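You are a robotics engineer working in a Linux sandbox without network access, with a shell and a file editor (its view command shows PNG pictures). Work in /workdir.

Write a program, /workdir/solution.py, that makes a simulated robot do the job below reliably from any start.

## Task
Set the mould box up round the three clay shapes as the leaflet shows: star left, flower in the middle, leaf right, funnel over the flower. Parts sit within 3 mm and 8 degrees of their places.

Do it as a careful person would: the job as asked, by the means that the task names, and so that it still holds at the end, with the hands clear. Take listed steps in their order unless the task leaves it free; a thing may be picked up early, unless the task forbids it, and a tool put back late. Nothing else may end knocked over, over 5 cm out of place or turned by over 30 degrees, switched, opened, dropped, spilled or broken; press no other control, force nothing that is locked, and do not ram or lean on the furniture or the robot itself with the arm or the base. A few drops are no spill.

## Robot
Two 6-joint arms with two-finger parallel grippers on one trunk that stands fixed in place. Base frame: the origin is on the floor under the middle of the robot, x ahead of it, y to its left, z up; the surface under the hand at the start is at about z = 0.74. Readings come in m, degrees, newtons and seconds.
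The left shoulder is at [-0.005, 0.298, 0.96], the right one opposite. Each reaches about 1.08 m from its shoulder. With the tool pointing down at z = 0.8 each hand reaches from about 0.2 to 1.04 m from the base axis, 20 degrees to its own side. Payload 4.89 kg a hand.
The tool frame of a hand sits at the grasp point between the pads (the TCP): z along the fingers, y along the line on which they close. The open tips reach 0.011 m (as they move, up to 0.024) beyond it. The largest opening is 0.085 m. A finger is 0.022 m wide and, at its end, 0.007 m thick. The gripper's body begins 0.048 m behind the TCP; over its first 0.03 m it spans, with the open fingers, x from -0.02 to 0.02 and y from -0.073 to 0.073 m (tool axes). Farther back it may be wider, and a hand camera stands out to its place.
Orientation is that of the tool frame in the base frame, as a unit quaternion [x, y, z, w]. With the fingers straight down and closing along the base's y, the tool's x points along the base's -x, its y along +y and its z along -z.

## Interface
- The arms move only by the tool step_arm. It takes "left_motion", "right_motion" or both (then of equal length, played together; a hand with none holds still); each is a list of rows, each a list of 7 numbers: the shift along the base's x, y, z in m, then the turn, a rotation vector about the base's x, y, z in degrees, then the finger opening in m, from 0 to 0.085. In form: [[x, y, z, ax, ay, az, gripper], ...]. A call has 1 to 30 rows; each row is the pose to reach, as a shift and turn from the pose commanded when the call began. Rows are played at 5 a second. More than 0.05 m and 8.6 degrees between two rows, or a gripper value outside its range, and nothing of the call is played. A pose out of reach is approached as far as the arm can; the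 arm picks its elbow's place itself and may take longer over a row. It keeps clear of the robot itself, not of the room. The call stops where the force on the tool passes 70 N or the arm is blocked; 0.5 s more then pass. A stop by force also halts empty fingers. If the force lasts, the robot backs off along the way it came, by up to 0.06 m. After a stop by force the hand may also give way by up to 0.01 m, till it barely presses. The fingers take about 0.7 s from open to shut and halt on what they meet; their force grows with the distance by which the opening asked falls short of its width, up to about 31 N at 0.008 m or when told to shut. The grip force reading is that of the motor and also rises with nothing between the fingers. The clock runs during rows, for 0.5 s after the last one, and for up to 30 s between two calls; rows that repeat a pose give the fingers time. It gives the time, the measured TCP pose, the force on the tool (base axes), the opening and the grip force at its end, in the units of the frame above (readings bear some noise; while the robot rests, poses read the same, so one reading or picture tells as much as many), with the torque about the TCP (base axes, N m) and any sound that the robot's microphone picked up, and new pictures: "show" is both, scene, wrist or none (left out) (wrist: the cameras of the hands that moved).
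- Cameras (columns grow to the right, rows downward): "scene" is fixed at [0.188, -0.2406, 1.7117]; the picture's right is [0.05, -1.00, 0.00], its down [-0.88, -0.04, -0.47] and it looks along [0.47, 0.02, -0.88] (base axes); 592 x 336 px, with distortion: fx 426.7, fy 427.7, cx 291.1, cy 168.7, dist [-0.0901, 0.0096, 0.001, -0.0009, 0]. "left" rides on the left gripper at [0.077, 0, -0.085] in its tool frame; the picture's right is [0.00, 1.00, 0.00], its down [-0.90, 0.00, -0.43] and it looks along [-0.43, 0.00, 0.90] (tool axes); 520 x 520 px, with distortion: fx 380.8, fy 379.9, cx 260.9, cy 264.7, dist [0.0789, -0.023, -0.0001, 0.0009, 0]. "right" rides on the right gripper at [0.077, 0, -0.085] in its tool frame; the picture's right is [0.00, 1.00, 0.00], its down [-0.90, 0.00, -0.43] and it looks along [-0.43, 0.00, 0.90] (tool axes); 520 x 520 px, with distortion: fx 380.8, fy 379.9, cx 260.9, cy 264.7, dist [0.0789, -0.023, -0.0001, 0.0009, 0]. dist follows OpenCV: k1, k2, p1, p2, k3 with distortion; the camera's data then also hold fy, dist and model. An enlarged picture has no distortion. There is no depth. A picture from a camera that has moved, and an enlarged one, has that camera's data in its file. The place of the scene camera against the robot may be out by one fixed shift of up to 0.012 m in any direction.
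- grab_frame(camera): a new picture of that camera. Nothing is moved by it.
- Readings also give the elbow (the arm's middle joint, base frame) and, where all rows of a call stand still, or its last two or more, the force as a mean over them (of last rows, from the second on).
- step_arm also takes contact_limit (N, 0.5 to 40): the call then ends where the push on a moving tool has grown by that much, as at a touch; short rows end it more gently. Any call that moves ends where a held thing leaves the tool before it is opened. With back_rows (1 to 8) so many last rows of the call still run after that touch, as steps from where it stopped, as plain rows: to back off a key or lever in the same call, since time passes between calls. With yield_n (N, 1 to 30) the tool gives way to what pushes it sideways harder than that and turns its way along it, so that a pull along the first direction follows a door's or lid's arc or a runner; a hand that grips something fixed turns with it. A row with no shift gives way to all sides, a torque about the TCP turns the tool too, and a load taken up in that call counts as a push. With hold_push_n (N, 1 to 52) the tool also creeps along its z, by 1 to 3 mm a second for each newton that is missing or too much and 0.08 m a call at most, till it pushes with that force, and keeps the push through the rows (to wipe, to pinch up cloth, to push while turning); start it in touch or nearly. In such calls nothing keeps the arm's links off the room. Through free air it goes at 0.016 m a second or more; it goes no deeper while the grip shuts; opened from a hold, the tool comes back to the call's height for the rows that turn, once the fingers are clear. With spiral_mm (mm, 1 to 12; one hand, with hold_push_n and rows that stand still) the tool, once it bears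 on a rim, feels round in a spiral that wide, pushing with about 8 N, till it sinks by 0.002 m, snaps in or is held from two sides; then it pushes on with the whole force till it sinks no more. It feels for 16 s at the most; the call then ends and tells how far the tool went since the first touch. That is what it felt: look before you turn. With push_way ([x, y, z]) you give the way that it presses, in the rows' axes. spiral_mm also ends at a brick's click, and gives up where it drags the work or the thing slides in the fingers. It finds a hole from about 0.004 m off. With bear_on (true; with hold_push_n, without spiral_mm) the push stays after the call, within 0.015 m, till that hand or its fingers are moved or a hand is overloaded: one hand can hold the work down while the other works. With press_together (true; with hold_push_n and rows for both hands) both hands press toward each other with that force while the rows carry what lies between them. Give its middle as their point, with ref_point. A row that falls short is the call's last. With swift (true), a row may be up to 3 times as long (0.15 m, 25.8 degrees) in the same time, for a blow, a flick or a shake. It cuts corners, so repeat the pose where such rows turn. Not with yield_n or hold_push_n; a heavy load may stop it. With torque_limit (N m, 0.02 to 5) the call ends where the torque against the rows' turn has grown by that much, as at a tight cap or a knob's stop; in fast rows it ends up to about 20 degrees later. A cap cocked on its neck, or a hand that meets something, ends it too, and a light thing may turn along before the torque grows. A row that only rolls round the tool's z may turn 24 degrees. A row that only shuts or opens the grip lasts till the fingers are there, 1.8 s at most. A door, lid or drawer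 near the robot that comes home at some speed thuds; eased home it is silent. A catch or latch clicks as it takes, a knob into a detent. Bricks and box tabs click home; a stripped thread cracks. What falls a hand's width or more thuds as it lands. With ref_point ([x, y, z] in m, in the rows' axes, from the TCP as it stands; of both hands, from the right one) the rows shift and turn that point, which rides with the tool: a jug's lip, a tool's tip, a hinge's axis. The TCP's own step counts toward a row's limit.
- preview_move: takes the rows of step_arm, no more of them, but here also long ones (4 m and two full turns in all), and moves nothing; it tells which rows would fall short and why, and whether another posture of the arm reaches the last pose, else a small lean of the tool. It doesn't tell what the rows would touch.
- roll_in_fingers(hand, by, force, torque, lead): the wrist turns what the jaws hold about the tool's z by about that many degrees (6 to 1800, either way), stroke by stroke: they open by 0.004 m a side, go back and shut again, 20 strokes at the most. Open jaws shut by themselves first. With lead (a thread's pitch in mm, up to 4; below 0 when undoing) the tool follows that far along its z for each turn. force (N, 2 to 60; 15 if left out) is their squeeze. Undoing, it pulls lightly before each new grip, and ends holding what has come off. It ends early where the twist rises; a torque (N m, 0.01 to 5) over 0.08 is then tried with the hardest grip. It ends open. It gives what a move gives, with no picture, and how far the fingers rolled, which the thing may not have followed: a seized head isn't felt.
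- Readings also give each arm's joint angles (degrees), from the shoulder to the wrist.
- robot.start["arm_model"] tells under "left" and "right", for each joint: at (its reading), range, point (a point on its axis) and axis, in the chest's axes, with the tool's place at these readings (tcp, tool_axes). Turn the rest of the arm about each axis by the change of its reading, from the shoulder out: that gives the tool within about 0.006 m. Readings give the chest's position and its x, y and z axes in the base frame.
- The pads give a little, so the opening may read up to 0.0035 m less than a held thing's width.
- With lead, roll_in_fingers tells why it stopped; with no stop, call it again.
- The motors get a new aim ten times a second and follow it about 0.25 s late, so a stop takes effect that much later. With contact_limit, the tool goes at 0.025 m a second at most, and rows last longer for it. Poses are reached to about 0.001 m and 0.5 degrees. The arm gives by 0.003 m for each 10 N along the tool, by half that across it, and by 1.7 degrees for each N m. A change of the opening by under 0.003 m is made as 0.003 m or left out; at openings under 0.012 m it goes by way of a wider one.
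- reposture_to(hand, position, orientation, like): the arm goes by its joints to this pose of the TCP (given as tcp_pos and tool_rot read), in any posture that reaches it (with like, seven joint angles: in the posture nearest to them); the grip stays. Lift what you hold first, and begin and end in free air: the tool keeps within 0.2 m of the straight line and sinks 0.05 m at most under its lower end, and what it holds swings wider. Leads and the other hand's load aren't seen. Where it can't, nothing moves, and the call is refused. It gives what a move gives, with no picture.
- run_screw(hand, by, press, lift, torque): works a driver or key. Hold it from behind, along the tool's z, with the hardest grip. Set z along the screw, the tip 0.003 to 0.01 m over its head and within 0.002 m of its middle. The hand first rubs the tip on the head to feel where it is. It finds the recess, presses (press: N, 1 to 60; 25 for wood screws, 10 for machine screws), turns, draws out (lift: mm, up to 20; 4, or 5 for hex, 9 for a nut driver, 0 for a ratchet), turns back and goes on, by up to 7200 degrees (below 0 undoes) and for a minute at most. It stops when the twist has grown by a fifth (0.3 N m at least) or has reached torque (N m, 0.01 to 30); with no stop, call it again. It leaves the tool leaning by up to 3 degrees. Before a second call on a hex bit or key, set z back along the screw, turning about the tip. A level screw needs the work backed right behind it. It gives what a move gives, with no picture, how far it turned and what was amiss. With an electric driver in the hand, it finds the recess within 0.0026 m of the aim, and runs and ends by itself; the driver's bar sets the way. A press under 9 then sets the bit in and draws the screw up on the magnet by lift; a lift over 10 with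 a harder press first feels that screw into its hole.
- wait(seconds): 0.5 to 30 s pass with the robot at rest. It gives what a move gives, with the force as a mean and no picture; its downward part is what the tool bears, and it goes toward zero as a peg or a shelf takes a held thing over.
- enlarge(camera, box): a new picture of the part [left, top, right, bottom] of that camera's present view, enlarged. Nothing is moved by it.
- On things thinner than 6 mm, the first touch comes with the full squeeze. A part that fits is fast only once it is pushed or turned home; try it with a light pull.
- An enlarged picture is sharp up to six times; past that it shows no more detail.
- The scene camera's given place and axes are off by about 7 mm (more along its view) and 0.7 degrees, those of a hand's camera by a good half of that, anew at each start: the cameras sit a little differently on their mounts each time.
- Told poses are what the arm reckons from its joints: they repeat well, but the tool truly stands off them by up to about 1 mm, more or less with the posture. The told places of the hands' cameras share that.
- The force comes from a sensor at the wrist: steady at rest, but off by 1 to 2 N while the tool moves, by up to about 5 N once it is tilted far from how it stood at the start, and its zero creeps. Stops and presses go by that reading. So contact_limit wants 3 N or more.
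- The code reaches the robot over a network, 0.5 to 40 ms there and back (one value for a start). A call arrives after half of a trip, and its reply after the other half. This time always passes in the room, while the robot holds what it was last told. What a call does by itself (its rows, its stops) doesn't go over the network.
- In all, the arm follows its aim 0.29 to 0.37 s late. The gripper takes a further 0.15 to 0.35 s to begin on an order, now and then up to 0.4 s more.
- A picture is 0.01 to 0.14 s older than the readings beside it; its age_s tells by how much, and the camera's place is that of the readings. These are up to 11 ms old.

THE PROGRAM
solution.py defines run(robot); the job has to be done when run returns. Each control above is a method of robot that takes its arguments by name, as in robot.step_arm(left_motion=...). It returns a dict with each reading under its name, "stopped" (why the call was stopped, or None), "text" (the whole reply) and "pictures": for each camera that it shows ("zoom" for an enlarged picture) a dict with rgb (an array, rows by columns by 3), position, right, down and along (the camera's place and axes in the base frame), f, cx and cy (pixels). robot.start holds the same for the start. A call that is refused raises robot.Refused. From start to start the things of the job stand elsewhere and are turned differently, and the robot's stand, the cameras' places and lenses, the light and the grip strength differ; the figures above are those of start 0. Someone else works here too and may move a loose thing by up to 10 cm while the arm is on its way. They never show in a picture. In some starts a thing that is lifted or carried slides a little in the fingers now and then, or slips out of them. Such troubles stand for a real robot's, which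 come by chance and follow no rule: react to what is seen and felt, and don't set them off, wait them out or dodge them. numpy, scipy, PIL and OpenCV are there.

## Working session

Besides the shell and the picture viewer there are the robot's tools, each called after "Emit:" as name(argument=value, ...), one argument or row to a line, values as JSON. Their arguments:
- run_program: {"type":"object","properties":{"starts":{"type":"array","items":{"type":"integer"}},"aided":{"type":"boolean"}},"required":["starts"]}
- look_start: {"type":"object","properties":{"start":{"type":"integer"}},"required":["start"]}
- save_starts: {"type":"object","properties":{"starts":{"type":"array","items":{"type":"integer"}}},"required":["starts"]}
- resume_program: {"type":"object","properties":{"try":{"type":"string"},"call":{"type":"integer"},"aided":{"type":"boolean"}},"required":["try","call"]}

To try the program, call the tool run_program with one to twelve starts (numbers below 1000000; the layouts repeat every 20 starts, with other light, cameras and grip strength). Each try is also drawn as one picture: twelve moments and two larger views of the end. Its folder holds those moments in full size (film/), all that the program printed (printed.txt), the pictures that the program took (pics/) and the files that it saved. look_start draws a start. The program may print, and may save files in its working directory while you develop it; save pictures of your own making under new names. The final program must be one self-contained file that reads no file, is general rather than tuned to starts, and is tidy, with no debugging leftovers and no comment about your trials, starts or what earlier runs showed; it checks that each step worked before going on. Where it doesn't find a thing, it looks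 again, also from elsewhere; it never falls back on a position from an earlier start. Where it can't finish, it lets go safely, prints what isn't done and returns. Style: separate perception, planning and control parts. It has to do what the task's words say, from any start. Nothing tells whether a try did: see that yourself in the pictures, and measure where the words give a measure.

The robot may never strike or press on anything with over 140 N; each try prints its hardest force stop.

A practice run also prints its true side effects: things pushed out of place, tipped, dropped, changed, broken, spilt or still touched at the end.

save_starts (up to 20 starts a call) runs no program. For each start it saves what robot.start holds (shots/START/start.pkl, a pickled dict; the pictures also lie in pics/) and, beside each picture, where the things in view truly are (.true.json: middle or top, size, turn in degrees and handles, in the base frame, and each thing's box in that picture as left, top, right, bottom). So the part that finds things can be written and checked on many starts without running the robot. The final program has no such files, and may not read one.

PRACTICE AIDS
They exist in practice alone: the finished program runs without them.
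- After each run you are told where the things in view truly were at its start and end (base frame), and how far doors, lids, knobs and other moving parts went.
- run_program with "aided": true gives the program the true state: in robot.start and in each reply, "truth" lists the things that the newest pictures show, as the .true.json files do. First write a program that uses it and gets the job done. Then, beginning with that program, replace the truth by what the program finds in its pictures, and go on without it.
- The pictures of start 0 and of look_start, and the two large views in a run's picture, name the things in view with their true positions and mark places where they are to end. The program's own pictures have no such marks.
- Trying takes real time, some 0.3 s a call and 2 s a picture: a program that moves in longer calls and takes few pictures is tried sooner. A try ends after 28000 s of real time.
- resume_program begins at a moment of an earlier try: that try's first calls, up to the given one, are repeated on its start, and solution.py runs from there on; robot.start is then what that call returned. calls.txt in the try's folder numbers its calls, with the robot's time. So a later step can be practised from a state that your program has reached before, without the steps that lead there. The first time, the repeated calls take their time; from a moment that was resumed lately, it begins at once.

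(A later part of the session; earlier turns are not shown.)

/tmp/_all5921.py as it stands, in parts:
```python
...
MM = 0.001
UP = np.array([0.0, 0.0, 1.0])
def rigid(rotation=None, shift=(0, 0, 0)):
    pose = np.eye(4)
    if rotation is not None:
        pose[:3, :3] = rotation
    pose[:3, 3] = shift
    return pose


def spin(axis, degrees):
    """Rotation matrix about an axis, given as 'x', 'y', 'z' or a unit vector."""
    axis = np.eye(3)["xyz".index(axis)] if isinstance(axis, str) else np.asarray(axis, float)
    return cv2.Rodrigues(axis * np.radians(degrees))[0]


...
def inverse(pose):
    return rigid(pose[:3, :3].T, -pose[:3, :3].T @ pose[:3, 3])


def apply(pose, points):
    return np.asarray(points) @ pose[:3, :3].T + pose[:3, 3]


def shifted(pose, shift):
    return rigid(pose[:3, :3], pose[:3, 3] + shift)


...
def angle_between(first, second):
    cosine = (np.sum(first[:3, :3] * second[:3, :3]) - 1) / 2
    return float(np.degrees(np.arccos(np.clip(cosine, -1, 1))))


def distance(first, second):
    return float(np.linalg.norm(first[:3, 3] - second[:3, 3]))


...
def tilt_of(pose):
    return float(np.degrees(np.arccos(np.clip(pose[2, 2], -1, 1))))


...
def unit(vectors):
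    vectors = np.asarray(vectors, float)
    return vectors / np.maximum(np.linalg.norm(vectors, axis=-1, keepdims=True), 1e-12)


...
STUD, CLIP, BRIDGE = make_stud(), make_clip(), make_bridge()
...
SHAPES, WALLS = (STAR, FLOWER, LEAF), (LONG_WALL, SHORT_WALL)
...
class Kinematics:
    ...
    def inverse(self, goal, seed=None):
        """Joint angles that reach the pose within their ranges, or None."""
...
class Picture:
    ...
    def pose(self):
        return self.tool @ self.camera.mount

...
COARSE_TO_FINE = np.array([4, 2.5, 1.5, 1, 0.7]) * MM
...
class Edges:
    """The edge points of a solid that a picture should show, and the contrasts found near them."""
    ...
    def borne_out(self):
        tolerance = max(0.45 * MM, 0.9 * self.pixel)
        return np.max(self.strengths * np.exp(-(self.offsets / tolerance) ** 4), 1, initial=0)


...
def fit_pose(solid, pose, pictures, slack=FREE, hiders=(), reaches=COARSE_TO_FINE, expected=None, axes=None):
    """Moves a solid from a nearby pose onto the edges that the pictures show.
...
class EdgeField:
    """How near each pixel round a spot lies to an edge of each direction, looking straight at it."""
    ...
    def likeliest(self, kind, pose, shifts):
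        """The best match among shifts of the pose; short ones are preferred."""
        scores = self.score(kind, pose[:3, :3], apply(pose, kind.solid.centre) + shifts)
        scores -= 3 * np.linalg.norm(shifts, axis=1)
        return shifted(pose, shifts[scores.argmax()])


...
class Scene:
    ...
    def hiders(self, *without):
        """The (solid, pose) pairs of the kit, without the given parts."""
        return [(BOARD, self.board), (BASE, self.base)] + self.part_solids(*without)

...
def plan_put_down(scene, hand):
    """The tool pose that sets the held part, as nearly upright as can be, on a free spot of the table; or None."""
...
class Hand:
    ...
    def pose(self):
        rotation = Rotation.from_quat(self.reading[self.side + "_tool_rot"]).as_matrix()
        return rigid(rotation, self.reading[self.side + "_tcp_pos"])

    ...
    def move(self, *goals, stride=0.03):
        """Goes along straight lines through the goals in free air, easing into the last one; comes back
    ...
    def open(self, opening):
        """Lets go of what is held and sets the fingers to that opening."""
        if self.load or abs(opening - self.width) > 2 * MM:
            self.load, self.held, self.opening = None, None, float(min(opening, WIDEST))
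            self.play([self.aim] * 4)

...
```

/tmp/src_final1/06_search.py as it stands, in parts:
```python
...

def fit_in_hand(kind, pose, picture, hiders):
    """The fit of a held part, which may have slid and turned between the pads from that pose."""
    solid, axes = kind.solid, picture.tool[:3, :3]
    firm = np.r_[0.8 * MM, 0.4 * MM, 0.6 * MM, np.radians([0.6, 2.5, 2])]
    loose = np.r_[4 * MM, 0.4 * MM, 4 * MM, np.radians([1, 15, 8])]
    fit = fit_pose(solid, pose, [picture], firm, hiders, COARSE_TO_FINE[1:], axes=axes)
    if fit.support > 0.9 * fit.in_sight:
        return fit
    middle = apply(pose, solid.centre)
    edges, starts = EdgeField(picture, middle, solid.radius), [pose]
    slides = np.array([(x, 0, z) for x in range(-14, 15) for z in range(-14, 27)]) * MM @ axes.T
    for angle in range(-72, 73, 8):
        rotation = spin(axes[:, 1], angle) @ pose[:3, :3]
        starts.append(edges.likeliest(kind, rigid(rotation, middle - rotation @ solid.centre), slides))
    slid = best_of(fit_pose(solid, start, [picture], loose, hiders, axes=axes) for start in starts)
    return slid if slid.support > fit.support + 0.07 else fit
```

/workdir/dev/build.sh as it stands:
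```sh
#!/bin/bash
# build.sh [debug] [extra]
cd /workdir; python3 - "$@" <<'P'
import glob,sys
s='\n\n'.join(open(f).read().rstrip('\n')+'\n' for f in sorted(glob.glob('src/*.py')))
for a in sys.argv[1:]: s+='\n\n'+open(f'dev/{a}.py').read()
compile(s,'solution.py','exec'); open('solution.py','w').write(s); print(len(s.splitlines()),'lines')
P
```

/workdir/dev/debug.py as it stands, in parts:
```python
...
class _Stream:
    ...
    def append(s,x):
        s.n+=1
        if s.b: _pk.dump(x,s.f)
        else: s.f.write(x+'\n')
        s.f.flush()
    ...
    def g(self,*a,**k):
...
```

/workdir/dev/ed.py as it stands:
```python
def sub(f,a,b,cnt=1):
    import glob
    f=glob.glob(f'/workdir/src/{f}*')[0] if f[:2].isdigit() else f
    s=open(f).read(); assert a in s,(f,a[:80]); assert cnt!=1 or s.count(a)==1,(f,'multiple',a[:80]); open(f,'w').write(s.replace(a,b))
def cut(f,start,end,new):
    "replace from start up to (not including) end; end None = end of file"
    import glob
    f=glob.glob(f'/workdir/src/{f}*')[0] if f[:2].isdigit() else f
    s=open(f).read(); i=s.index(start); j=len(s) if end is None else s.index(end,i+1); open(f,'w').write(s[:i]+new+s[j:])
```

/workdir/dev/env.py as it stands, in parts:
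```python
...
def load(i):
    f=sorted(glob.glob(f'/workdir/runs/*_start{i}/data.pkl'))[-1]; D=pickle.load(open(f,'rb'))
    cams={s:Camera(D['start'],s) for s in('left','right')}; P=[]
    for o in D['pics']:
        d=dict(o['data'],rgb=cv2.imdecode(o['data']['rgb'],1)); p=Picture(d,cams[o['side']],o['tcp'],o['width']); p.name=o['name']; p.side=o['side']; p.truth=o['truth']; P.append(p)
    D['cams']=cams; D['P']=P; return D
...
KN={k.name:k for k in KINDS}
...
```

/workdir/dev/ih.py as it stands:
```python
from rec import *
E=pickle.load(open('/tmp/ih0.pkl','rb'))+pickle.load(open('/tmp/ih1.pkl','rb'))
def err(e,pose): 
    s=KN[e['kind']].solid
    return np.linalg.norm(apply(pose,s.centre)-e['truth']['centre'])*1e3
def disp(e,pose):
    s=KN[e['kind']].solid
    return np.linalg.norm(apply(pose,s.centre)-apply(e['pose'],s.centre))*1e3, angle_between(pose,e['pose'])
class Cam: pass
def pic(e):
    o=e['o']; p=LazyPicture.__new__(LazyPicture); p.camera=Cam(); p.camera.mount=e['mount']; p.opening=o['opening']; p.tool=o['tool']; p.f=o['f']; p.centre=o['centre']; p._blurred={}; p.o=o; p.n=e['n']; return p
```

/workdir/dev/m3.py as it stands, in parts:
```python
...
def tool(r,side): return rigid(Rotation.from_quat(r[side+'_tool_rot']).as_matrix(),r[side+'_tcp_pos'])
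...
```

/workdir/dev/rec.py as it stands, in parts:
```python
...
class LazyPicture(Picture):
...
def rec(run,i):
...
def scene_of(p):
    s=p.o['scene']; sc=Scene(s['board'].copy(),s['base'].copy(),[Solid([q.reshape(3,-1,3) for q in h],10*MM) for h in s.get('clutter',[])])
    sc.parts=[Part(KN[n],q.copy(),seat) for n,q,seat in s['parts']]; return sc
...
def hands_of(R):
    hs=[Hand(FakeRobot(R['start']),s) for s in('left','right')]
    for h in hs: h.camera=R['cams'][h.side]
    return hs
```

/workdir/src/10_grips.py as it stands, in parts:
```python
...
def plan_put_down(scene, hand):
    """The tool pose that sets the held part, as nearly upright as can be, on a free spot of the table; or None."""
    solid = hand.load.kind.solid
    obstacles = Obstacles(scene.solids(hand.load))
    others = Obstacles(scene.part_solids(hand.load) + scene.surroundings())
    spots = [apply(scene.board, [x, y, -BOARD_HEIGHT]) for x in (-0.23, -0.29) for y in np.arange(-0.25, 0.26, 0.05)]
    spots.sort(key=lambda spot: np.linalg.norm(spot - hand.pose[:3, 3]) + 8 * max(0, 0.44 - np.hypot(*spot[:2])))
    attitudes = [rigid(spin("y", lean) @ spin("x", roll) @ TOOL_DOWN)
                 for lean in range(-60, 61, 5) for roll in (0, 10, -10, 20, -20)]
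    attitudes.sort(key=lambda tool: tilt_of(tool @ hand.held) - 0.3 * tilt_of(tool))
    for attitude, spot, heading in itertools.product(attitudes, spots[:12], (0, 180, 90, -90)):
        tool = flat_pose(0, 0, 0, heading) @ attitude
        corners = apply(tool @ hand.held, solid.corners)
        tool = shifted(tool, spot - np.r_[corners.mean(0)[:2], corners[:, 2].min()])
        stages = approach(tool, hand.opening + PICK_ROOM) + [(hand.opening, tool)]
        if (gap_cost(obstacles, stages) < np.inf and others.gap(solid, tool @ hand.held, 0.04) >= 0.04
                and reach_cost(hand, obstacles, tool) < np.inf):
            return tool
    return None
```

View /workdir/dev/a.png

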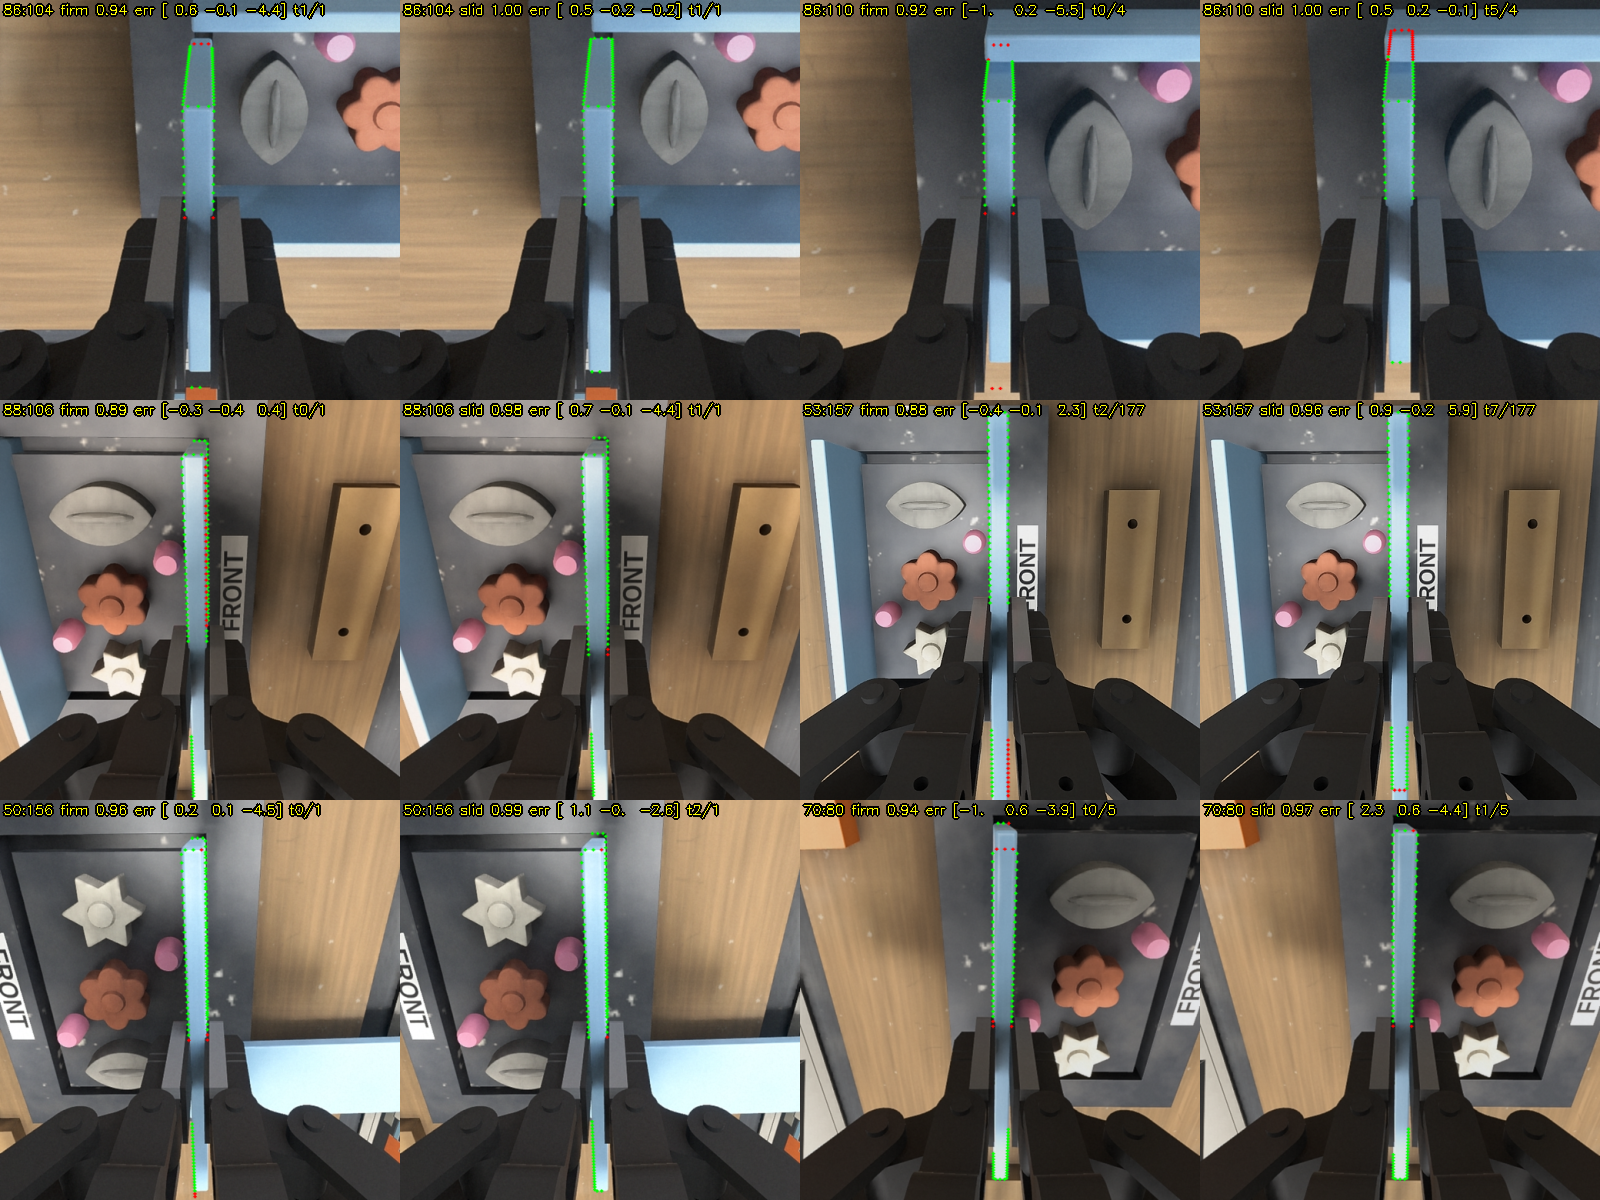

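```bash
cd /workdir/dev; export PYTHONPATH=.:$PYTHONPATH; cat > ih3.py <<'E'
from ih import *
prev=None; rows=[]
for e in E:
    s=KN[e['kind']].solid; rel=apply(inverse(e['tool']),np.array(e['truth']['centre']))
    same=prev is not None and (prev['run'],prev['i'],prev['kind'])==(e['run'],e['i'],e['kind']) and e['n']-prev['n']<=2 and prev['where']==e['where']
    if same: d=e['tool'][:3,:3]@(rel-prel)*1e3; e['k']=prev['k']+1
    else: d=(np.array(e['truth']['centre'])-apply(e['pose'],s.centre))*1e3; e['k']=0
    if np.linalg.norm(d)>3: print(f"{e['kind']:10} {e['run']}:{e['i']:3} p{e['n']:3} look{e['k']} {e['where'].split('/')[-2][:4]} true move {d.round(0)} tilt {e['truth']['tilt']} vs {tilt_of(e['pose']):.0f}  tooltilt {180-tilt_of(e['tool']):.0f}")
    prev=e; prel=rel
print(collections.Counter(min(e['k'],3) for e in E))
E
python3 ih3.py | sort
```

```text
Counter({0: 1269, 1: 1159, 3: 76, 2: 64})
clip       013:5   p125 look0 inse true move [ -0.  -1. -11.] tilt 17 vs 0  tooltilt 0
clip       015:22  p229 look0 inse true move [-0.  1. -8.] tilt 14 vs 0  tooltilt 0
clip       017:45  p191 look0 hand true move [ 1. 10.  0.] tilt 48 vs 53  tooltilt 60
clip       021:62  p134 look0 inse true move [ 0. -0. -4.] tilt 6 vs 0  tooltilt 15
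clip       024:72  p134 look0 inse true move [  5.  -1. -22.] tilt 52 vs 0  tooltilt 0
clip       025:71  p170 look0 inse true move [ -1.  -0. -20.] tilt 41 vs 0  tooltilt 0
clip       027:82  p172 look0 inse true move [ -0.   1. -13.] tilt 25 vs 0  tooltilt 0
flower     016:39  p 52 look0 inse true move [ 0.  1. -5.] tilt 1 vs 0  tooltilt 15
flower     016:42  p 89 look0 inse true move [ 0. -4. -4.] tilt 2 vs 0  tooltilt 0
flower     021:62  p 59 look0 inse true move [ 0.  2. -6.] tilt 1 vs 0  tooltilt 0
flower     024:67  p 63 look0 inse true move [ 0. -0. -5.] tilt 0 vs 0  tooltilt 0
flower     025:71  p 84 look0 inse true move [ 0.  0. -5.] tilt 1 vs 0  tooltilt 0
flower     025:72  p102 look0 inse true move [-0. -1. -4.] tilt 0 vs 0  tooltilt 0
long wall  016:40  p108 look0 inse true move [ 0. -0. -6.] tilt 0 vs 0  tooltilt 0
long wall  017:48  p 99 look0 inse true move [-0. -1.  3.] tilt 177 vs 0  tooltilt 0
long wall  017:50  p148 look0 inse true move [ 0.  0. -4.] tilt 0 vs 0  tooltilt 0
long wall  017:50  p180 look0 inse true move [-0.  0.  3.] tilt 2 vs 0  tooltilt 45
long wall  017:51  p136 look0 inse true move [ -0.  -0. -12.] tilt 0 vs 0  tooltilt 0
long wall  017:51  p145 look0 inse true move [-0. -1. -6.] tilt 1 vs 1  tooltilt 1
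long wall  018:53  p189 look0 inse true move [-0. 11. 12.] tilt 1 vs 0  tooltilt 0
long wall  024:70  p 78 look0 inse true move [  0.   0. -10.] tilt 1 vs 0  tooltilt 0
long wall  024:72  p 83 look0 inse true move [  1.   0. -10.] tilt 1 vs 0  tooltilt 0
long wall  025:71  p 95 look0 inse true move [-0.  1. -3.] tilt 1 vs 0  tooltilt 0
long wall  025:91  p 83 look0 inse true move [ 0.  7. -6.] tilt 0 vs 0  tooltilt 0
short wall 014:28  p 91 look0 inse true move [-1. -1. -6.] tilt 0 vs 0  tooltilt 0
short wall 015:34  p223 look0 inse true move [-2. -0. -7.] tilt 0 vs 0  tooltilt 0
short wall 015:35  p197 look0 inse true move [ 0.  1. -6.] tilt 0 vs 0  tooltilt 0
short wall 016:39  p120 look0 inse true move [-0.  0. -5.] tilt 0 vs 0  tooltilt 0
short wall 017:45  p155 look0 inse true move [-3. -0. -4.] tilt 5 vs 0  tooltilt 0
short wall 018:44  p130 look0 inse true move [-12.   0.  -8.] tilt 174 vs 0  tooltilt 0
short wall 021:63  p150 look0 inse true move [-1.  0. -4.] tilt 0 vs 0  tooltilt 0
short wall 027:86  p102 look0 inse true move [ 1. -0. -6.] tilt 0 vs 0  tooltilt 0
short wall 027:86  p106 look2 inse true move [-0. -0. -3.] tilt 2 vs 0  tooltilt 2
star       014:26  p 59 look0 inse true move [ 0. -1. -3.] tilt 0 vs 0  tooltilt 0
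star       014:32  p 57 look0 inse true move [ 0. -0. -5.] tilt 0 vs 0  tooltilt 0
star       016:38  p 57 look0 inse true move [-0.  1. -4.] tilt 0 vs 0  tooltilt 0
star       017:46  p 61 look0 inse true move [ 0.  1. -3.] tilt 0 vs 0  tooltilt 0
star       021:61  p 58 look0 inse true move [-1.  2. -5.] tilt 1 vs 0  tooltilt 0
star       025:71  p 70 look0 inse true move [-0.  1. -4.] tilt 1 vs 0  tooltilt 0
star       027:88  p 79 look0 inse true move [-0. -0. -4.] tilt 0 vs 0  tooltilt 0
stud       014:20  p 24 look0 inse true move [ 0. -1. -3.] tilt 1 vs 0  tooltilt 0
stud       015:27  p 45 look0 inse true move [ 0. -0.  6.] tilt 179 vs 0  tooltilt 0
```

```bash
cd /workdir/dev; export PYTHONPATH=.:$PYTHONPATH; mkdir -p /tmp/ihd; cat > ih_dump.py <<'E'
from rec import *
part=int(sys.argv[1]); dirs=sorted(d for d in glob.glob('/workdir/runs/0*_start*') if os.path.exists(d+'/rec.pkl') and int(d.split('/')[-1][:3])>=int(sys.argv[2]))[part::2]
for d in dirs:
    run,i=d.split('/')[-1].split('_start'); R=rec(run,i); seq=[]
    def flush():
        if seq: pickle.dump(seq,open(f'/tmp/ihd/{run}_{i}_{seq[0]["n"]}.pkl','wb'))
    for p in R['P']:
        if not p.o['where'].endswith('measure_load') or not p.o.get('truth') or p.o['load'] is None: continue
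        kind=KN[p.o['load']]; pose=p.tool@p.o['held']; c=apply(pose,kind.solid.centre)
        ts=[t for t in p.o['truth'] if all(w in t['name'] for w in kind.name.split())]
        if not ts or not any(n==kind.name and s is None for n,q,s in p.o['scene']['parts']): continue
        t=min(ts,key=lambda t:np.linalg.norm(np.array(t['centre'])-c))
        e=dict(run=run,i=i,n=p.n,kind=kind.name,pose=pose,truth=t,where=p.o['where'],tool=p.tool,o=p.o,mount=p.camera.mount)
        if seq and not(seq[-1]['kind']==e['kind'] and e['n']-seq[-1]['n']<=2 and seq[-1]['where']==e['where']): flush(); seq=[]
        seq.append(e)
    flush(); del R
E
(python3 ih_dump.py 0 13 & python3 ih_dump.py 1 13; wait); ls /tmp/ihd | wc -l; du -sh /tmp/ihd; rm /tmp/ih0.pkl /tmp/ih1.pkl
cat > ih.py <<'E'
from rec import *
FILES=sorted(glob.glob('/tmp/ihd/*.pkl'))
def err(e,pose): return np.linalg.norm(apply(pose,KN[e['kind']].solid.centre)-e['truth']['centre'])*1e3
class Cam: pass
def pic(e):
    o=e['o']; p=LazyPicture.__new__(LazyPicture); p.camera=Cam(); p.camera.mount=e['mount']; p.opening=o['opening']; p.tool=o['tool']; p.f=o['f']; p.centre=o['centre']; p._blurred={}; p.o=o; p.n=e['n']; return p
def hiders_of(e,p):
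    sc=scene_of(p); kind=KN[e['kind']]
    return sc.hiders(min([q for q in sc.parts if q.kind is kind and q.seat is None],key=lambda q:distance(q.pose,e['pose'])))
E
cat > ih_feat.py <<'E'
from ih import *
out=[]
for f in FILES[int(sys.argv[1])::2]:
    seq=pickle.load(open(f,'rb')); e=seq[0]; p=pic(e); kind=KN[e['kind']]; solid=kind.solid; axes=p.tool[:3,:3]; hiders=hiders_of(e,p); pose=e['pose']; c=apply(pose,solid.centre)
    firm = np.r_[0.8 * MM, 0.4 * MM, 0.6 * MM, np.radians([0.6, 2.5, 2])]
    loose = np.r_[4 * MM, 0.4 * MM, 4 * MM, np.radians([1, 15, 8])]
    def feat(fit,tag):
        ed=Edges(solid,fit.pose,p,hiders,MM); g=np.linalg.norm(ed.gradient@axes[:,[0,2]],axis=1)
        return dict(tag=tag,pose=fit.pose,sup=fit.support,sight=fit.in_sight,w=ed.weight.astype('f4'),b=ed.borne_out().astype('f4'),g=g.astype('f4'),err=err(e,fit.pose))
    C=[feat(fit_pose(solid,pose,[p],firm,hiders,COARSE_TO_FINE[1:],axes=axes),'firm')]
    down=axes@(np.array([1,0,1])*(-UP@axes)); down=unit(down)
    for s in (3,6,9,12): C.append(feat(fit_pose(solid,shifted(pose,s*MM*down),[p],np.r_[1*MM,.4*MM,1*MM,firm[3:]],hiders,COARSE_TO_FINE[1:],axes=axes),'sag'))
    if C[0]['sup']<.93*C[0]['sight'] or kind in WALLS:
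        edges,starts=EdgeField(p,c,solid.radius),[pose]
        slides = np.array([(x, 0, z) for x in range(-14, 15) for z in range(-14, 27)]) * MM @ axes.T
        for angle in range(-72,73,8):
            rot=spin(axes[:,1],angle)@pose[:3,:3]; starts.append(edges.likeliest(kind,rigid(rot,c-rot@solid.centre),slides))
        C+=[feat(fit_pose(solid,s,[p],loose,hiders,axes=axes),'wide') for s in starts]
    out.append(dict({k:v for k,v in e.items() if k!='o'},C=C,file=f))
pickle.dump(out,open(f'/tmp/feat{sys.argv[1]}.pkl','wb'))
E
(timeout 540 python3 ih_feat.py 0 & timeout 540 python3 ih_feat.py 1; wait); ls -la /tmp/feat*
```

```text
1269
866M	/tmp/ihd
-rw-r--r-- 1 agent agent 22103105 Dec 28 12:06 /tmp/feat0.pkl
-rw-r--r-- 1 agent agent 22123582 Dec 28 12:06 /tmp/feat1.pkl
```

```bash
cd /workdir/dev; export PYTHONPATH=.:$PYTHONPATH; cat > ih_rule.py <<'E'
from ih import *
F=pickle.load(open('/tmp/feat0.pkl','rb'))+pickle.load(open('/tmp/feat1.pkl','rb'))
for e in F:
    s=KN[e['kind']].solid
    for c in e['C']:
        d=(apply(c['pose'],s.centre)-apply(e['pose'],s.centre))*1e3; c['d']=d; c['ang']=angle_between(c['pose'],e['pose'])
        for k in (1,2):
            w=c['w']*c['g']**k; c[f's{k}']=float(w@c['b']/max(w.sum(),1e-6)); c[f'W{k}']=float(w.sum())
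        c['W']=float(c['w'].sum()); c['rel']=c['sup']/max(c['sight'],1e-6)
def old(e):
    f=e['C'][0]; W=[c for c in e['C'] if c['tag']=='wide']
    if f['rel']>.9 or not W: return f
    b=max(W,key=lambda c:c['sup']); return b if b['sup']>f['sup']+.07 else f
def rule(mix=.5,k=2,down=.003,side=.01,up=.02,ang=.002,margin=.03,ev=.1,skip=.9,tags=('sag','wide')):
    def r(e):
        f=e['C'][0]
        def fitq(c): return (1-mix)*c['sup']+mix*c[f's{k}']*c['sight']
        if fitq(f)>skip*f['sight']: return f
        def score(c):
            if c is f: return fitq(c)+margin
            d=c['d']; return fitq(c)-down*max(-d[2],0)-up*max(d[2],0)-side*np.hypot(*d[:2])-ang*c['ang']+ev*min(0,np.log(max(c['W'],1)/max(f['W'],1)))
        return max([c for c in e['C'] if c['tag'] in tags+('firm',)],key=score)
    return r
def ev(r,show=False):
    er=np.array([r(e)['err'] for e in F])
    if show:
        for e,x in zip(F,er):
            if x>3:
                c=r(e); b=min(e['C'],key=lambda c:c['err']); f=e['C'][0]
                t=lambda c:f"{c['tag']} {c['sup']:.2f} s2 {c['s2']:.2f} W{c['W']:.0f} d{c['d'].round(0)} a{c['ang']:.0f} err {c['err']:.1f}"
                print(f"{e['kind']:10} {e['run']}:{e['i']}:{e['n']} firm {f['sup']:.2f}/{f['s2']:.2f} e{f['err']:.1f} | {t(c)} | best {t(b)}")
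    return f"{(er>2.5).sum()} >2.5, {(er>3.5).sum()} >3.5, {(er>6).sum()} >6, mean {er.mean():.3f}"
if __name__=='__main__':
    print('old',ev(old)); print('firm',ev(lambda e:e['C'][0])); print('oracle',ev(lambda e:min(e['C'],key=lambda c:c['err'])))
    print('new',ev(rule(),True))
    for name,vals in dict(mix=(0,.25,.75,1),k=(1,),down=(0,.006),side=(0,.005,.02),up=(0,.01,.04),ang=(0,.001,.004),margin=(0,.06,.1),ev=(0,.2,.4),skip=(.85,.95),tags=(('wide',),('sag',))).items():
        for v in vals: print(name,v,ev(rule(**{name:v})))
E
python3 ih_rule.py
```

```text
old 24 >2.5, 14 >3.5, 9 >6, mean 1.106
firm 37 >2.5, 26 >3.5, 15 >6, mean 1.167
oracle 2 >2.5, 1 >3.5, 1 >6, mean 0.812
long wall  014:31:83 firm 0.96/0.61 e1.0 | wide 0.96 s2 0.85 W112 d[ 0.  1. -5.] a1 err 6.4 | best wide 0.97 s2 0.69 W110 d[-0.  1.  1.] a1 err 0.5
star       014:32:57 firm 0.86/0.84 e3.1 | firm 0.86 s2 0.84 W132 d[-0.  1. -2.] a0 err 3.1 | best sag 0.89 s2 0.85 W133 d[ 0. -0. -4.] a0 err 0.9
long wall  018:53:189 firm 0.58/0.48 e16.0 | wide 0.68 s2 0.99 W95 d[-0.  3. -2.] a15 err 16.2 | best wide 0.95 s2 0.48 W90 d[ 0. 12. 10.] a1 err 1.8
long wall  013:18:87 firm 0.99/0.69 e0.7 | wide 0.95 s2 0.89 W98 d[0. 1. 1.] a0 err 3.7 | best firm 0.99 s2 0.69 W96 d[ 0. -2. -1.] a1 err 0.7
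long wall  013:7:80 firm 0.95/0.70 e0.6 | wide 0.92 s2 1.00 W88 d[0. 4. 0.] a2 err 3.8 | best wide 0.94 s2 0.49 W84 d[0. 1. 0.] a1 err 0.5
stud       015:27:45 firm 0.74/0.75 e5.4 | firm 0.74 s2 0.75 W48 d[-0. -0.  0.] a3 err 5.4 | best wide 0.68 s2 0.67 W48 d[-3. -1.  4.] a4 err 3.5
flower     016:39:52 firm 0.84/0.91 e3.4 | firm 0.84 s2 0.91 W156 d[ 0.  1. -2.] a1 err 3.4 | best sag 0.80 s2 0.86 W159 d[ 0.  0. -4.] a1 err 1.2
long wall  017:44:124 firm 0.96/0.67 e1.5 | sag 0.95 s2 0.81 W118 d[-0. -0. -1.] a1 err 3.1 | best wide 0.97 s2 0.61 W124 d[ 0. -0.  3.] a0 err 0.6
clip       017:45:191 firm 0.46/0.59 e10.4 | firm 0.46 s2 0.59 W102 d[ 1.  0. -0.] a1 err 10.4 | best wide 0.46 s2 0.39 W136 d[2. 8. 0.] a54 err 2.5
long wall  017:50:148 firm 0.96/0.67 e4.1 | wide 0.98 s2 0.84 W115 d[ 0.  1. -1.] a3 err 3.1 | best sag 0.90 s2 0.87 W113 d[ 0. -0. -4.] a0 err 0.5
short wall 018:44:130 firm 0.76/0.27 e12.0 | wide 0.87 s2 0.98 W47 d[-9. -0.  3.] a17 err 11.5 | best wide 0.74 s2 0.51 W54 d[-6.  1. -4.] a49 err 7.9
long wall  020:52:205 firm 0.92/0.65 e0.6 | wide 0.94 s2 0.93 W154 d[-0.  1. -4.] a1 err 3.4 | best firm 0.92 s2 0.65 W154 d[ 0.  0. -1.] a1 err 0.6
clip       025:71:170 firm 0.62/0.72 e19.1 | wide 0.80 s2 0.87 W90 d[-0. -4. -4.] a4 err 15.6 | best wide 0.86 s2 0.82 W120 d[ -1.  -1. -18.] a42 err 2.0
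new 23 >2.5, 8 >3.5, 5 >6, mean 1.076
mix 0 23 >2.5, 11 >3.5, 7 >6, mean 1.086
mix 0.25 21 >2.5, 8 >3.5, 7 >6, mean 1.080
mix 0.75 28 >2.5, 10 >3.5, 6 >6, mean 1.093
mix 1 31 >2.5, 12 >3.5, 7 >6, mean 1.109
k 1 18 >2.5, 6 >3.5, 4 >6, mean 1.059
down 0 24 >2.5, 10 >3.5, 6 >6, mean 1.088
down 0.006 23 >2.5, 9 >3.5, 6 >6, mean 1.088
side 0 28 >2.5, 11 >3.5, 7 >6, mean 1.110
side 0.005 25 >2.5, 9 >3.5, 6 >6, mean 1.090
side 0.02 21 >2.5, 8 >3.5, 5 >6, mean 1.072
up 0 26 >2.5, 10 >3.5, 6 >6, mean 1.085
up 0.01 23 >2.5, 8 >3.5, 5 >6, mean 1.077
up 0.04 22 >2.5, 8 >3.5, 5 >6, mean 1.073
ang 0 24 >2.5, 9 >3.5, 5 >6, mean 1.082
ang 0.001 24 >2.5, 8 >3.5, 5 >6, mean 1.077
ang 0.004 23 >2.5, 9 >3.5, 6 >6, mean 1.088
margin 0 25 >2.5, 9 >3.5, 5 >6, mean 1.084
margin 0.06 19 >2.5, 7 >3.5, 5 >6, mean 1.069
margin 0.1 17 >2.5, 6 >3.5, 4 >6, mean 1.062
ev 0 23 >2.5, 8 >3.5, 5 >6, mean 1.080
ev 0.2 23 >2.5, 8 >3.5, 5 >6, mean 1.075
ev 0.4 21 >2.5, 8 >3.5, 5 >6, mean 1.072
skip 0.85 21 >2.5, 8 >3.5, 5 >6, mean 1.070
skip 0.95 24 >2.5, 9 >3.5, 5 >6, mean 1.078
tags ('wide',) 24 >2.5, 10 >3.5, 7 >6, mean 1.086
tags ('sag',) 21 >2.5, 10 >3.5, 7 >6, mean 1.080
```

```bash
cd /workdir/dev; export PYTHONPATH=.:$PYTHONPATH; cat > ih_rule2.py <<'E'
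from ih_rule import *
for e in F:
    g=apply(e['tool'],[0,0,.02]); loc=apply(inverse(e['pose']),g)
    for c in e['C']: c['dg']=(apply(c['pose'],loc)-g)*1e3
def rule(mix=.5,k=1,down=.003,side=.01,up=.02,ang=.001,margin=.05,ev=.2,skip=.9,tags=('sag','wide'),cap=1):
    def r(e):
        f=e['C'][0]
        def fitq(c): return (1-mix)*c['sup']+mix*c[f's{k}']*c['sight']
        if fitq(f)>skip*f['sight']: return f
        def score(c):
            if c is f: return fitq(c)+margin
            d=c['dg']; return fitq(c)-min(cap,down*max(-d[2],0)+up*max(c['d'][2],0)+side*np.hypot(*d[:2])+ang*c['ang'])+ev*min(0,np.log(max(c['W'],1)/max(f['W'],1)))
        return max([c for c in e['C'] if c['tag'] in tags+('firm',)],key=score)
    return r
print('new',ev(rule(),True))
for name,vals in dict(mix=(0,.25,.75,1),k=(2,),down=(0,.006),side=(0,.005,.02),up=(0,.01,.04),ang=(0,.002,.004),margin=(0,.03,.08,.1),ev=(0,.1,.4),skip=(.85,.95),tags=(('wide',),),cap=(.15,.2,.25)).items():
    print(name,' | '.join(f'{v}: '+ev(rule(**{name:v})).replace(' >2.5, ','/').replace(' >3.5, ','/').replace(' >6, mean','') for v in vals))
for margin in(.03,.05,.08): print('mix1',margin,ev(rule(mix=1,margin=margin)),ev(rule(mix=1,margin=margin,skip=.85)))
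E
python3 ih_rule2.py
```

```text
star       014:32:57 firm 0.86/0.84 e3.1 | firm 0.86 s2 0.84 W132 d[-0.  1. -2.] a0 err 3.1 | best sag 0.89 s2 0.85 W133 d[ 0. -0. -4.] a0 err 0.9
long wall  018:53:189 firm 0.58/0.48 e16.0 | wide 0.68 s2 0.99 W95 d[-0.  3. -2.] a15 err 16.2 | best wide 0.95 s2 0.48 W90 d[ 0. 12. 10.] a1 err 1.8
stud       015:27:45 firm 0.74/0.75 e5.4 | firm 0.74 s2 0.75 W48 d[-0. -0.  0.] a3 err 5.4 | best wide 0.68 s2 0.67 W48 d[-3. -1.  4.] a4 err 3.5
flower     016:39:52 firm 0.84/0.91 e3.4 | firm 0.84 s2 0.91 W156 d[ 0.  1. -2.] a1 err 3.4 | best sag 0.80 s2 0.86 W159 d[ 0.  0. -4.] a1 err 1.2
clip       017:45:191 firm 0.46/0.59 e10.4 | firm 0.46 s2 0.59 W102 d[ 1.  0. -0.] a1 err 10.4 | best wide 0.46 s2 0.39 W136 d[2. 8. 0.] a54 err 2.5
long wall  017:50:148 firm 0.96/0.67 e4.1 | firm 0.96 s2 0.67 W111 d[ 0. -0.  0.] a1 err 4.1 | best sag 0.90 s2 0.87 W113 d[ 0. -0. -4.] a0 err 0.5
short wall 018:44:130 firm 0.76/0.27 e12.0 | wide 0.87 s2 0.98 W47 d[-9. -0.  3.] a17 err 11.5 | best wide 0.74 s2 0.51 W54 d[-6.  1. -4.] a49 err 7.9
clip       025:71:170 firm 0.62/0.72 e19.1 | wide 0.80 s2 0.87 W90 d[-0. -4. -4.] a4 err 15.6 | best wide 0.86 s2 0.82 W120 d[ -1.  -1. -18.] a42 err 2.0
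new 17 >2.5, 6 >3.5, 4 >6, mean 1.058
mix 0: 22/11/6 1.071 | 0.25: 18/7/5 1.058 | 0.75: 18/5/4 1.061 | 1: 21/7/4 1.068
k 2: 20/8/5 1.070
down 0: 16/5/3 1.047 | 0.006: 20/9/7 1.078
side 0: 18/7/5 1.081 | 0.005: 17/6/4 1.058 | 0.02: 15/5/3 1.046
up 0: 18/7/4 1.056 | 0.01: 17/6/4 1.054 | 0.04: 17/6/4 1.055
ang 0: 16/5/4 1.050 | 0.002: 17/6/4 1.057 | 0.004: 17/7/5 1.068
margin 0: 20/8/5 1.067 | 0.03: 19/6/4 1.062 | 0.08: 18/8/6 1.068 | 0.1: 18/9/7 1.075
ev 0: 17/6/4 1.061 | 0.1: 17/6/4 1.058 | 0.4: 16/5/3 1.046
skip 0.85: 17/6/4 1.058 | 0.95: 17/6/4 1.058
tags ('wide',): 19/8/6 1.070
cap 0.15: 17/6/4 1.058 | 0.2: 17/6/4 1.058 | 0.25: 17/6/4 1.058
mix1 0.03 26 >2.5, 9 >3.5, 5 >6, mean 1.079 24 >2.5, 9 >3.5, 5 >6, mean 1.073
mix1 0.05 21 >2.5, 7 >3.5, 4 >6, mean 1.068 21 >2.5, 7 >3.5, 4 >6, mean 1.065
mix1 0.08 16 >2.5, 6 >3.5, 4 >6, mean 1.059 16 >2.5, 6 >3.5, 4 >6, mean 1.057
```

```bash
cd /workdir/dev; export PYTHONPATH=.:$PYTHONPATH; python3 - <<'E'
s=open('../src/06_search.py').read()
i=s.index('def fit_in_hand')
s=s[:i]+'''def slide_match(solid, fit, picture, hiders):
    """A fit's support, with more weight on the edges that a slide between the pads would move."""
    edges = Edges(solid, fit.pose, picture, hiders, 1 * MM)
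    weights = edges.weight * np.linalg.norm(edges.gradient @ picture.tool[:3, [0, 2]], axis=1)
    return (fit.support + fit.in_sight * weights @ edges.borne_out() / max(weights.sum(), 1)) / 2


def slide_doubt(solid, before, after, tool):
    """How much speaks against a slide between those poses; a part sags far more readily than it rises or drifts."""
    pinch, middle = apply(tool, [0, 0, 0.02]), apply(before, solid.centre)
    drift = (apply(after @ inverse(before), pinch) - pinch)[:2]
    rise = max((apply(after, solid.centre) - middle)[2], 0)
    return min(15 * (np.linalg.norm(drift) + rise) + angle_between(before, after) / 1000, 0.25)


def fit_in_hand(kind, pose, picture, hiders):
    """The fit of a held part, which may have slid and turned between the pads from that pose."""
    solid, axes = kind.solid, picture.tool[:3, :3]
    firm = np.r_[0.8 * MM, 0.4 * MM, 0.6 * MM, np.radians([0.6, 2.5, 2])]
    loose = np.r_[4 * MM, 0.4 * MM, 4 * MM, np.radians([1, 15, 8])]
    unmoved = fit_pose(solid, pose, [picture], firm, hiders, COARSE_TO_FINE[1:], axes=axes)
    match = slide_match(solid, unmoved, picture, hiders)
    if match > 0.9 * unmoved.in_sight:
        return unmoved

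    down = unit(axes[:, 1] * axes[2, 1] - UP)
    fits = [fit_pose(solid, shifted(pose, sag * MM * down), [picture], firm, hiders, COARSE_TO_FINE[1:], axes=axes)
            for sag in (3, 6, 9, 12)]
    middle = apply(pose, solid.centre)
    edges, starts = EdgeField(picture, middle, solid.radius), [pose]
    slides = np.array([(x, 0, z) for x in range(-14, 15) for z in range(-14, 27)]) * MM @ axes.T
    for angle in range(-72, 73, 8):
        rotation = spin(axes[:, 1], angle) @ pose[:3, :3]
        starts.append(edges.likeliest(kind, rigid(rotation, middle - rotation @ solid.centre), slides))
    fits += [fit_pose(solid, start, [picture], loose, hiders, axes=axes) for start in starts]

    def score(fit):
        fewer_edges = max(0, 1 - fit.seen / max(unmoved.seen, 1))
        doubt = slide_doubt(solid, pose, fit.pose, picture.tool) + 0.4 * fewer_edges
        return slide_match(solid, fit, picture, hiders) - doubt

    slid = max(fits, key=score)
    return slid if score(slid) > match + 0.05 else unmoved
'''
open('../src/06_search.py','w').write(s)
E
cat > ih_seq.py <<'E'
from ih import *
out=[]
for f in FILES[int(sys.argv[1])::2]:
    held=None
    for k,e in enumerate(pickle.load(open(f,'rb'))):
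        p=pic(e); kind=KN[e['kind']]; pose=e['pose'] if held is None else p.tool@held
        fit=fit_in_hand(kind,pose,p,hiders_of(e,p)); held=inverse(p.tool)@fit.pose
        out.append((e['kind'],e['run'],e['i'],e['n'],k,err(e,fit.pose),fit.support/max(fit.in_sight,1e-6),np.linalg.norm((apply(fit.pose,kind.solid.centre)-e['truth']['centre'])[:2])*1e3))
pickle.dump(out,open(f'/tmp/seq_{sys.argv[2]}{sys.argv[1]}.pkl','wb'))
E
cat > ih_cmp.py <<'E'
import pickle,sys,numpy as np
for t in sys.argv[1:]:
    O=sum((pickle.load(open(f'/tmp/seq_{t}{k}.pkl','rb')) for k in(0,1)),[]); er=np.array([o[5] for o in O]); h=np.array([o[7] for o in O]); ok=np.array([o[6] for o in O])>.6
    print(t,len(O),[(x,int((er[ok]>x).sum())) for x in(2.5,3.5,6)],'level',[(x,int((h[ok]>x).sum())) for x in(1.5,2.5,5)],'mean',er[ok].mean().round(3),'rejected',(~ok).sum())
    if t==sys.argv[-1]:
        seqs={}
        for o in O:
            if o[5]>3.5: seqs.setdefault((o[0],o[1],o[2]),[]).append(f'p{o[3]}/{o[4]}:{o[5]:.0f}@{o[6]:.2f}')
        for k,v in sorted(seqs.items()): print(*k,*v)
E
grep -n "^LEAST_SUPPORT" ../src/*.py
(python3 ih_seq.py 0 new & python3 ih_seq.py 1 new; wait); (SRC=/tmp/src_final1 python3 ih_seq.py 0 old & SRC=/tmp/src_final1 python3 ih_seq.py 1 old; wait); python3 ih_cmp.py old new
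```

```text
../src/08_scene.py:6:LEAST_SUPPORT = 0.45
old 2568 [(2.5, 80), (3.5, 57), (6, 29)] level [(1.5, 86), (2.5, 22), (5, 17)] mean 1.162 rejected 0
new 2568 [(2.5, 37), (3.5, 14), (6, 3)] level [(1.5, 61), (2.5, 4), (5, 3)] mean 1.038 rejected 1
clip 017 45 p191/0:10@0.46
long wall 017 50 p148/0:4@0.96 p150/1:4@0.96 p152/2:4@0.97 p154/3:4@0.96 p156/4:5@0.96 p158/5:5@0.96 p160/6:5@0.97 p162/7:5@0.96 p164/8:4@0.96
long wall 018 53 p189/0:16@0.68
short wall 018 44 p130/0:10@0.92 p132/1:15@0.96
stud 015 27 p45/0:5@0.74 p47/1:5@0.80
```

```bash
cd /workdir/dev; export PYTHONPATH=.:$PYTHONPATH; cat > e2.py <<'E'
from ed import *
sub('10','''    """The tool pose that sets the held part, as nearly upright as can be, on a free spot of the table; or None."""
''','''    """The tool pose that sets the held part, as nearly upright as can be, on a free spot of the table,
    or just over it if the fingers would land first; or None."""
''')
sub('10','''    for attitude, spot, heading in itertools.product(attitudes, spots[:12], (0, 180, 90, -90)):
''','''    for lift, attitude, spot, heading in itertools.product((0, 0.012, 0.024), attitudes, spots[:12], (0, 180, 90, -90)):
''')
sub('10','''        tool = shifted(tool, spot - np.r_[corners.mean(0)[:2], corners[:, 2].min()])
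''','''        tool = shifted(tool, spot - np.r_[corners.mean(0)[:2], corners[:, 2].min() - lift])
''')
E
python3 e2.py; cat > tpd.py <<'E'
from rec import *
R=rec('027',88); L,H=hands_of(R); p=R['P'][161]; sc=scene_of(p)
H.load=min([q for q in sc.parts if q.kind is CLIP and q.seat is None],key=lambda q:distance(q.pose,p.tool)); H.held=p.o['held']; H.opening=.018
H.reading=dict(R['start']); H.reading['right_tcp_pos']=p.tool[:3,3]; H.reading['right_tool_rot']=Rotation.from_matrix(p.tool[:3,:3]).as_quat()
t=time.time(); tool=plan_put_down(sc,H); print(None if tool is None else (tool[:3,3],180-tilt_of(tool)),time.time()-t)
E
python3 tpd.py; cd ..; awk 'length>120{print FILENAME": "FNR}' src/*.py; dev/build.sh debug
```

```text
(array([ 0.494, -0.026,  0.766]), 35.0) 3.0913333892822266
2470 lines
```

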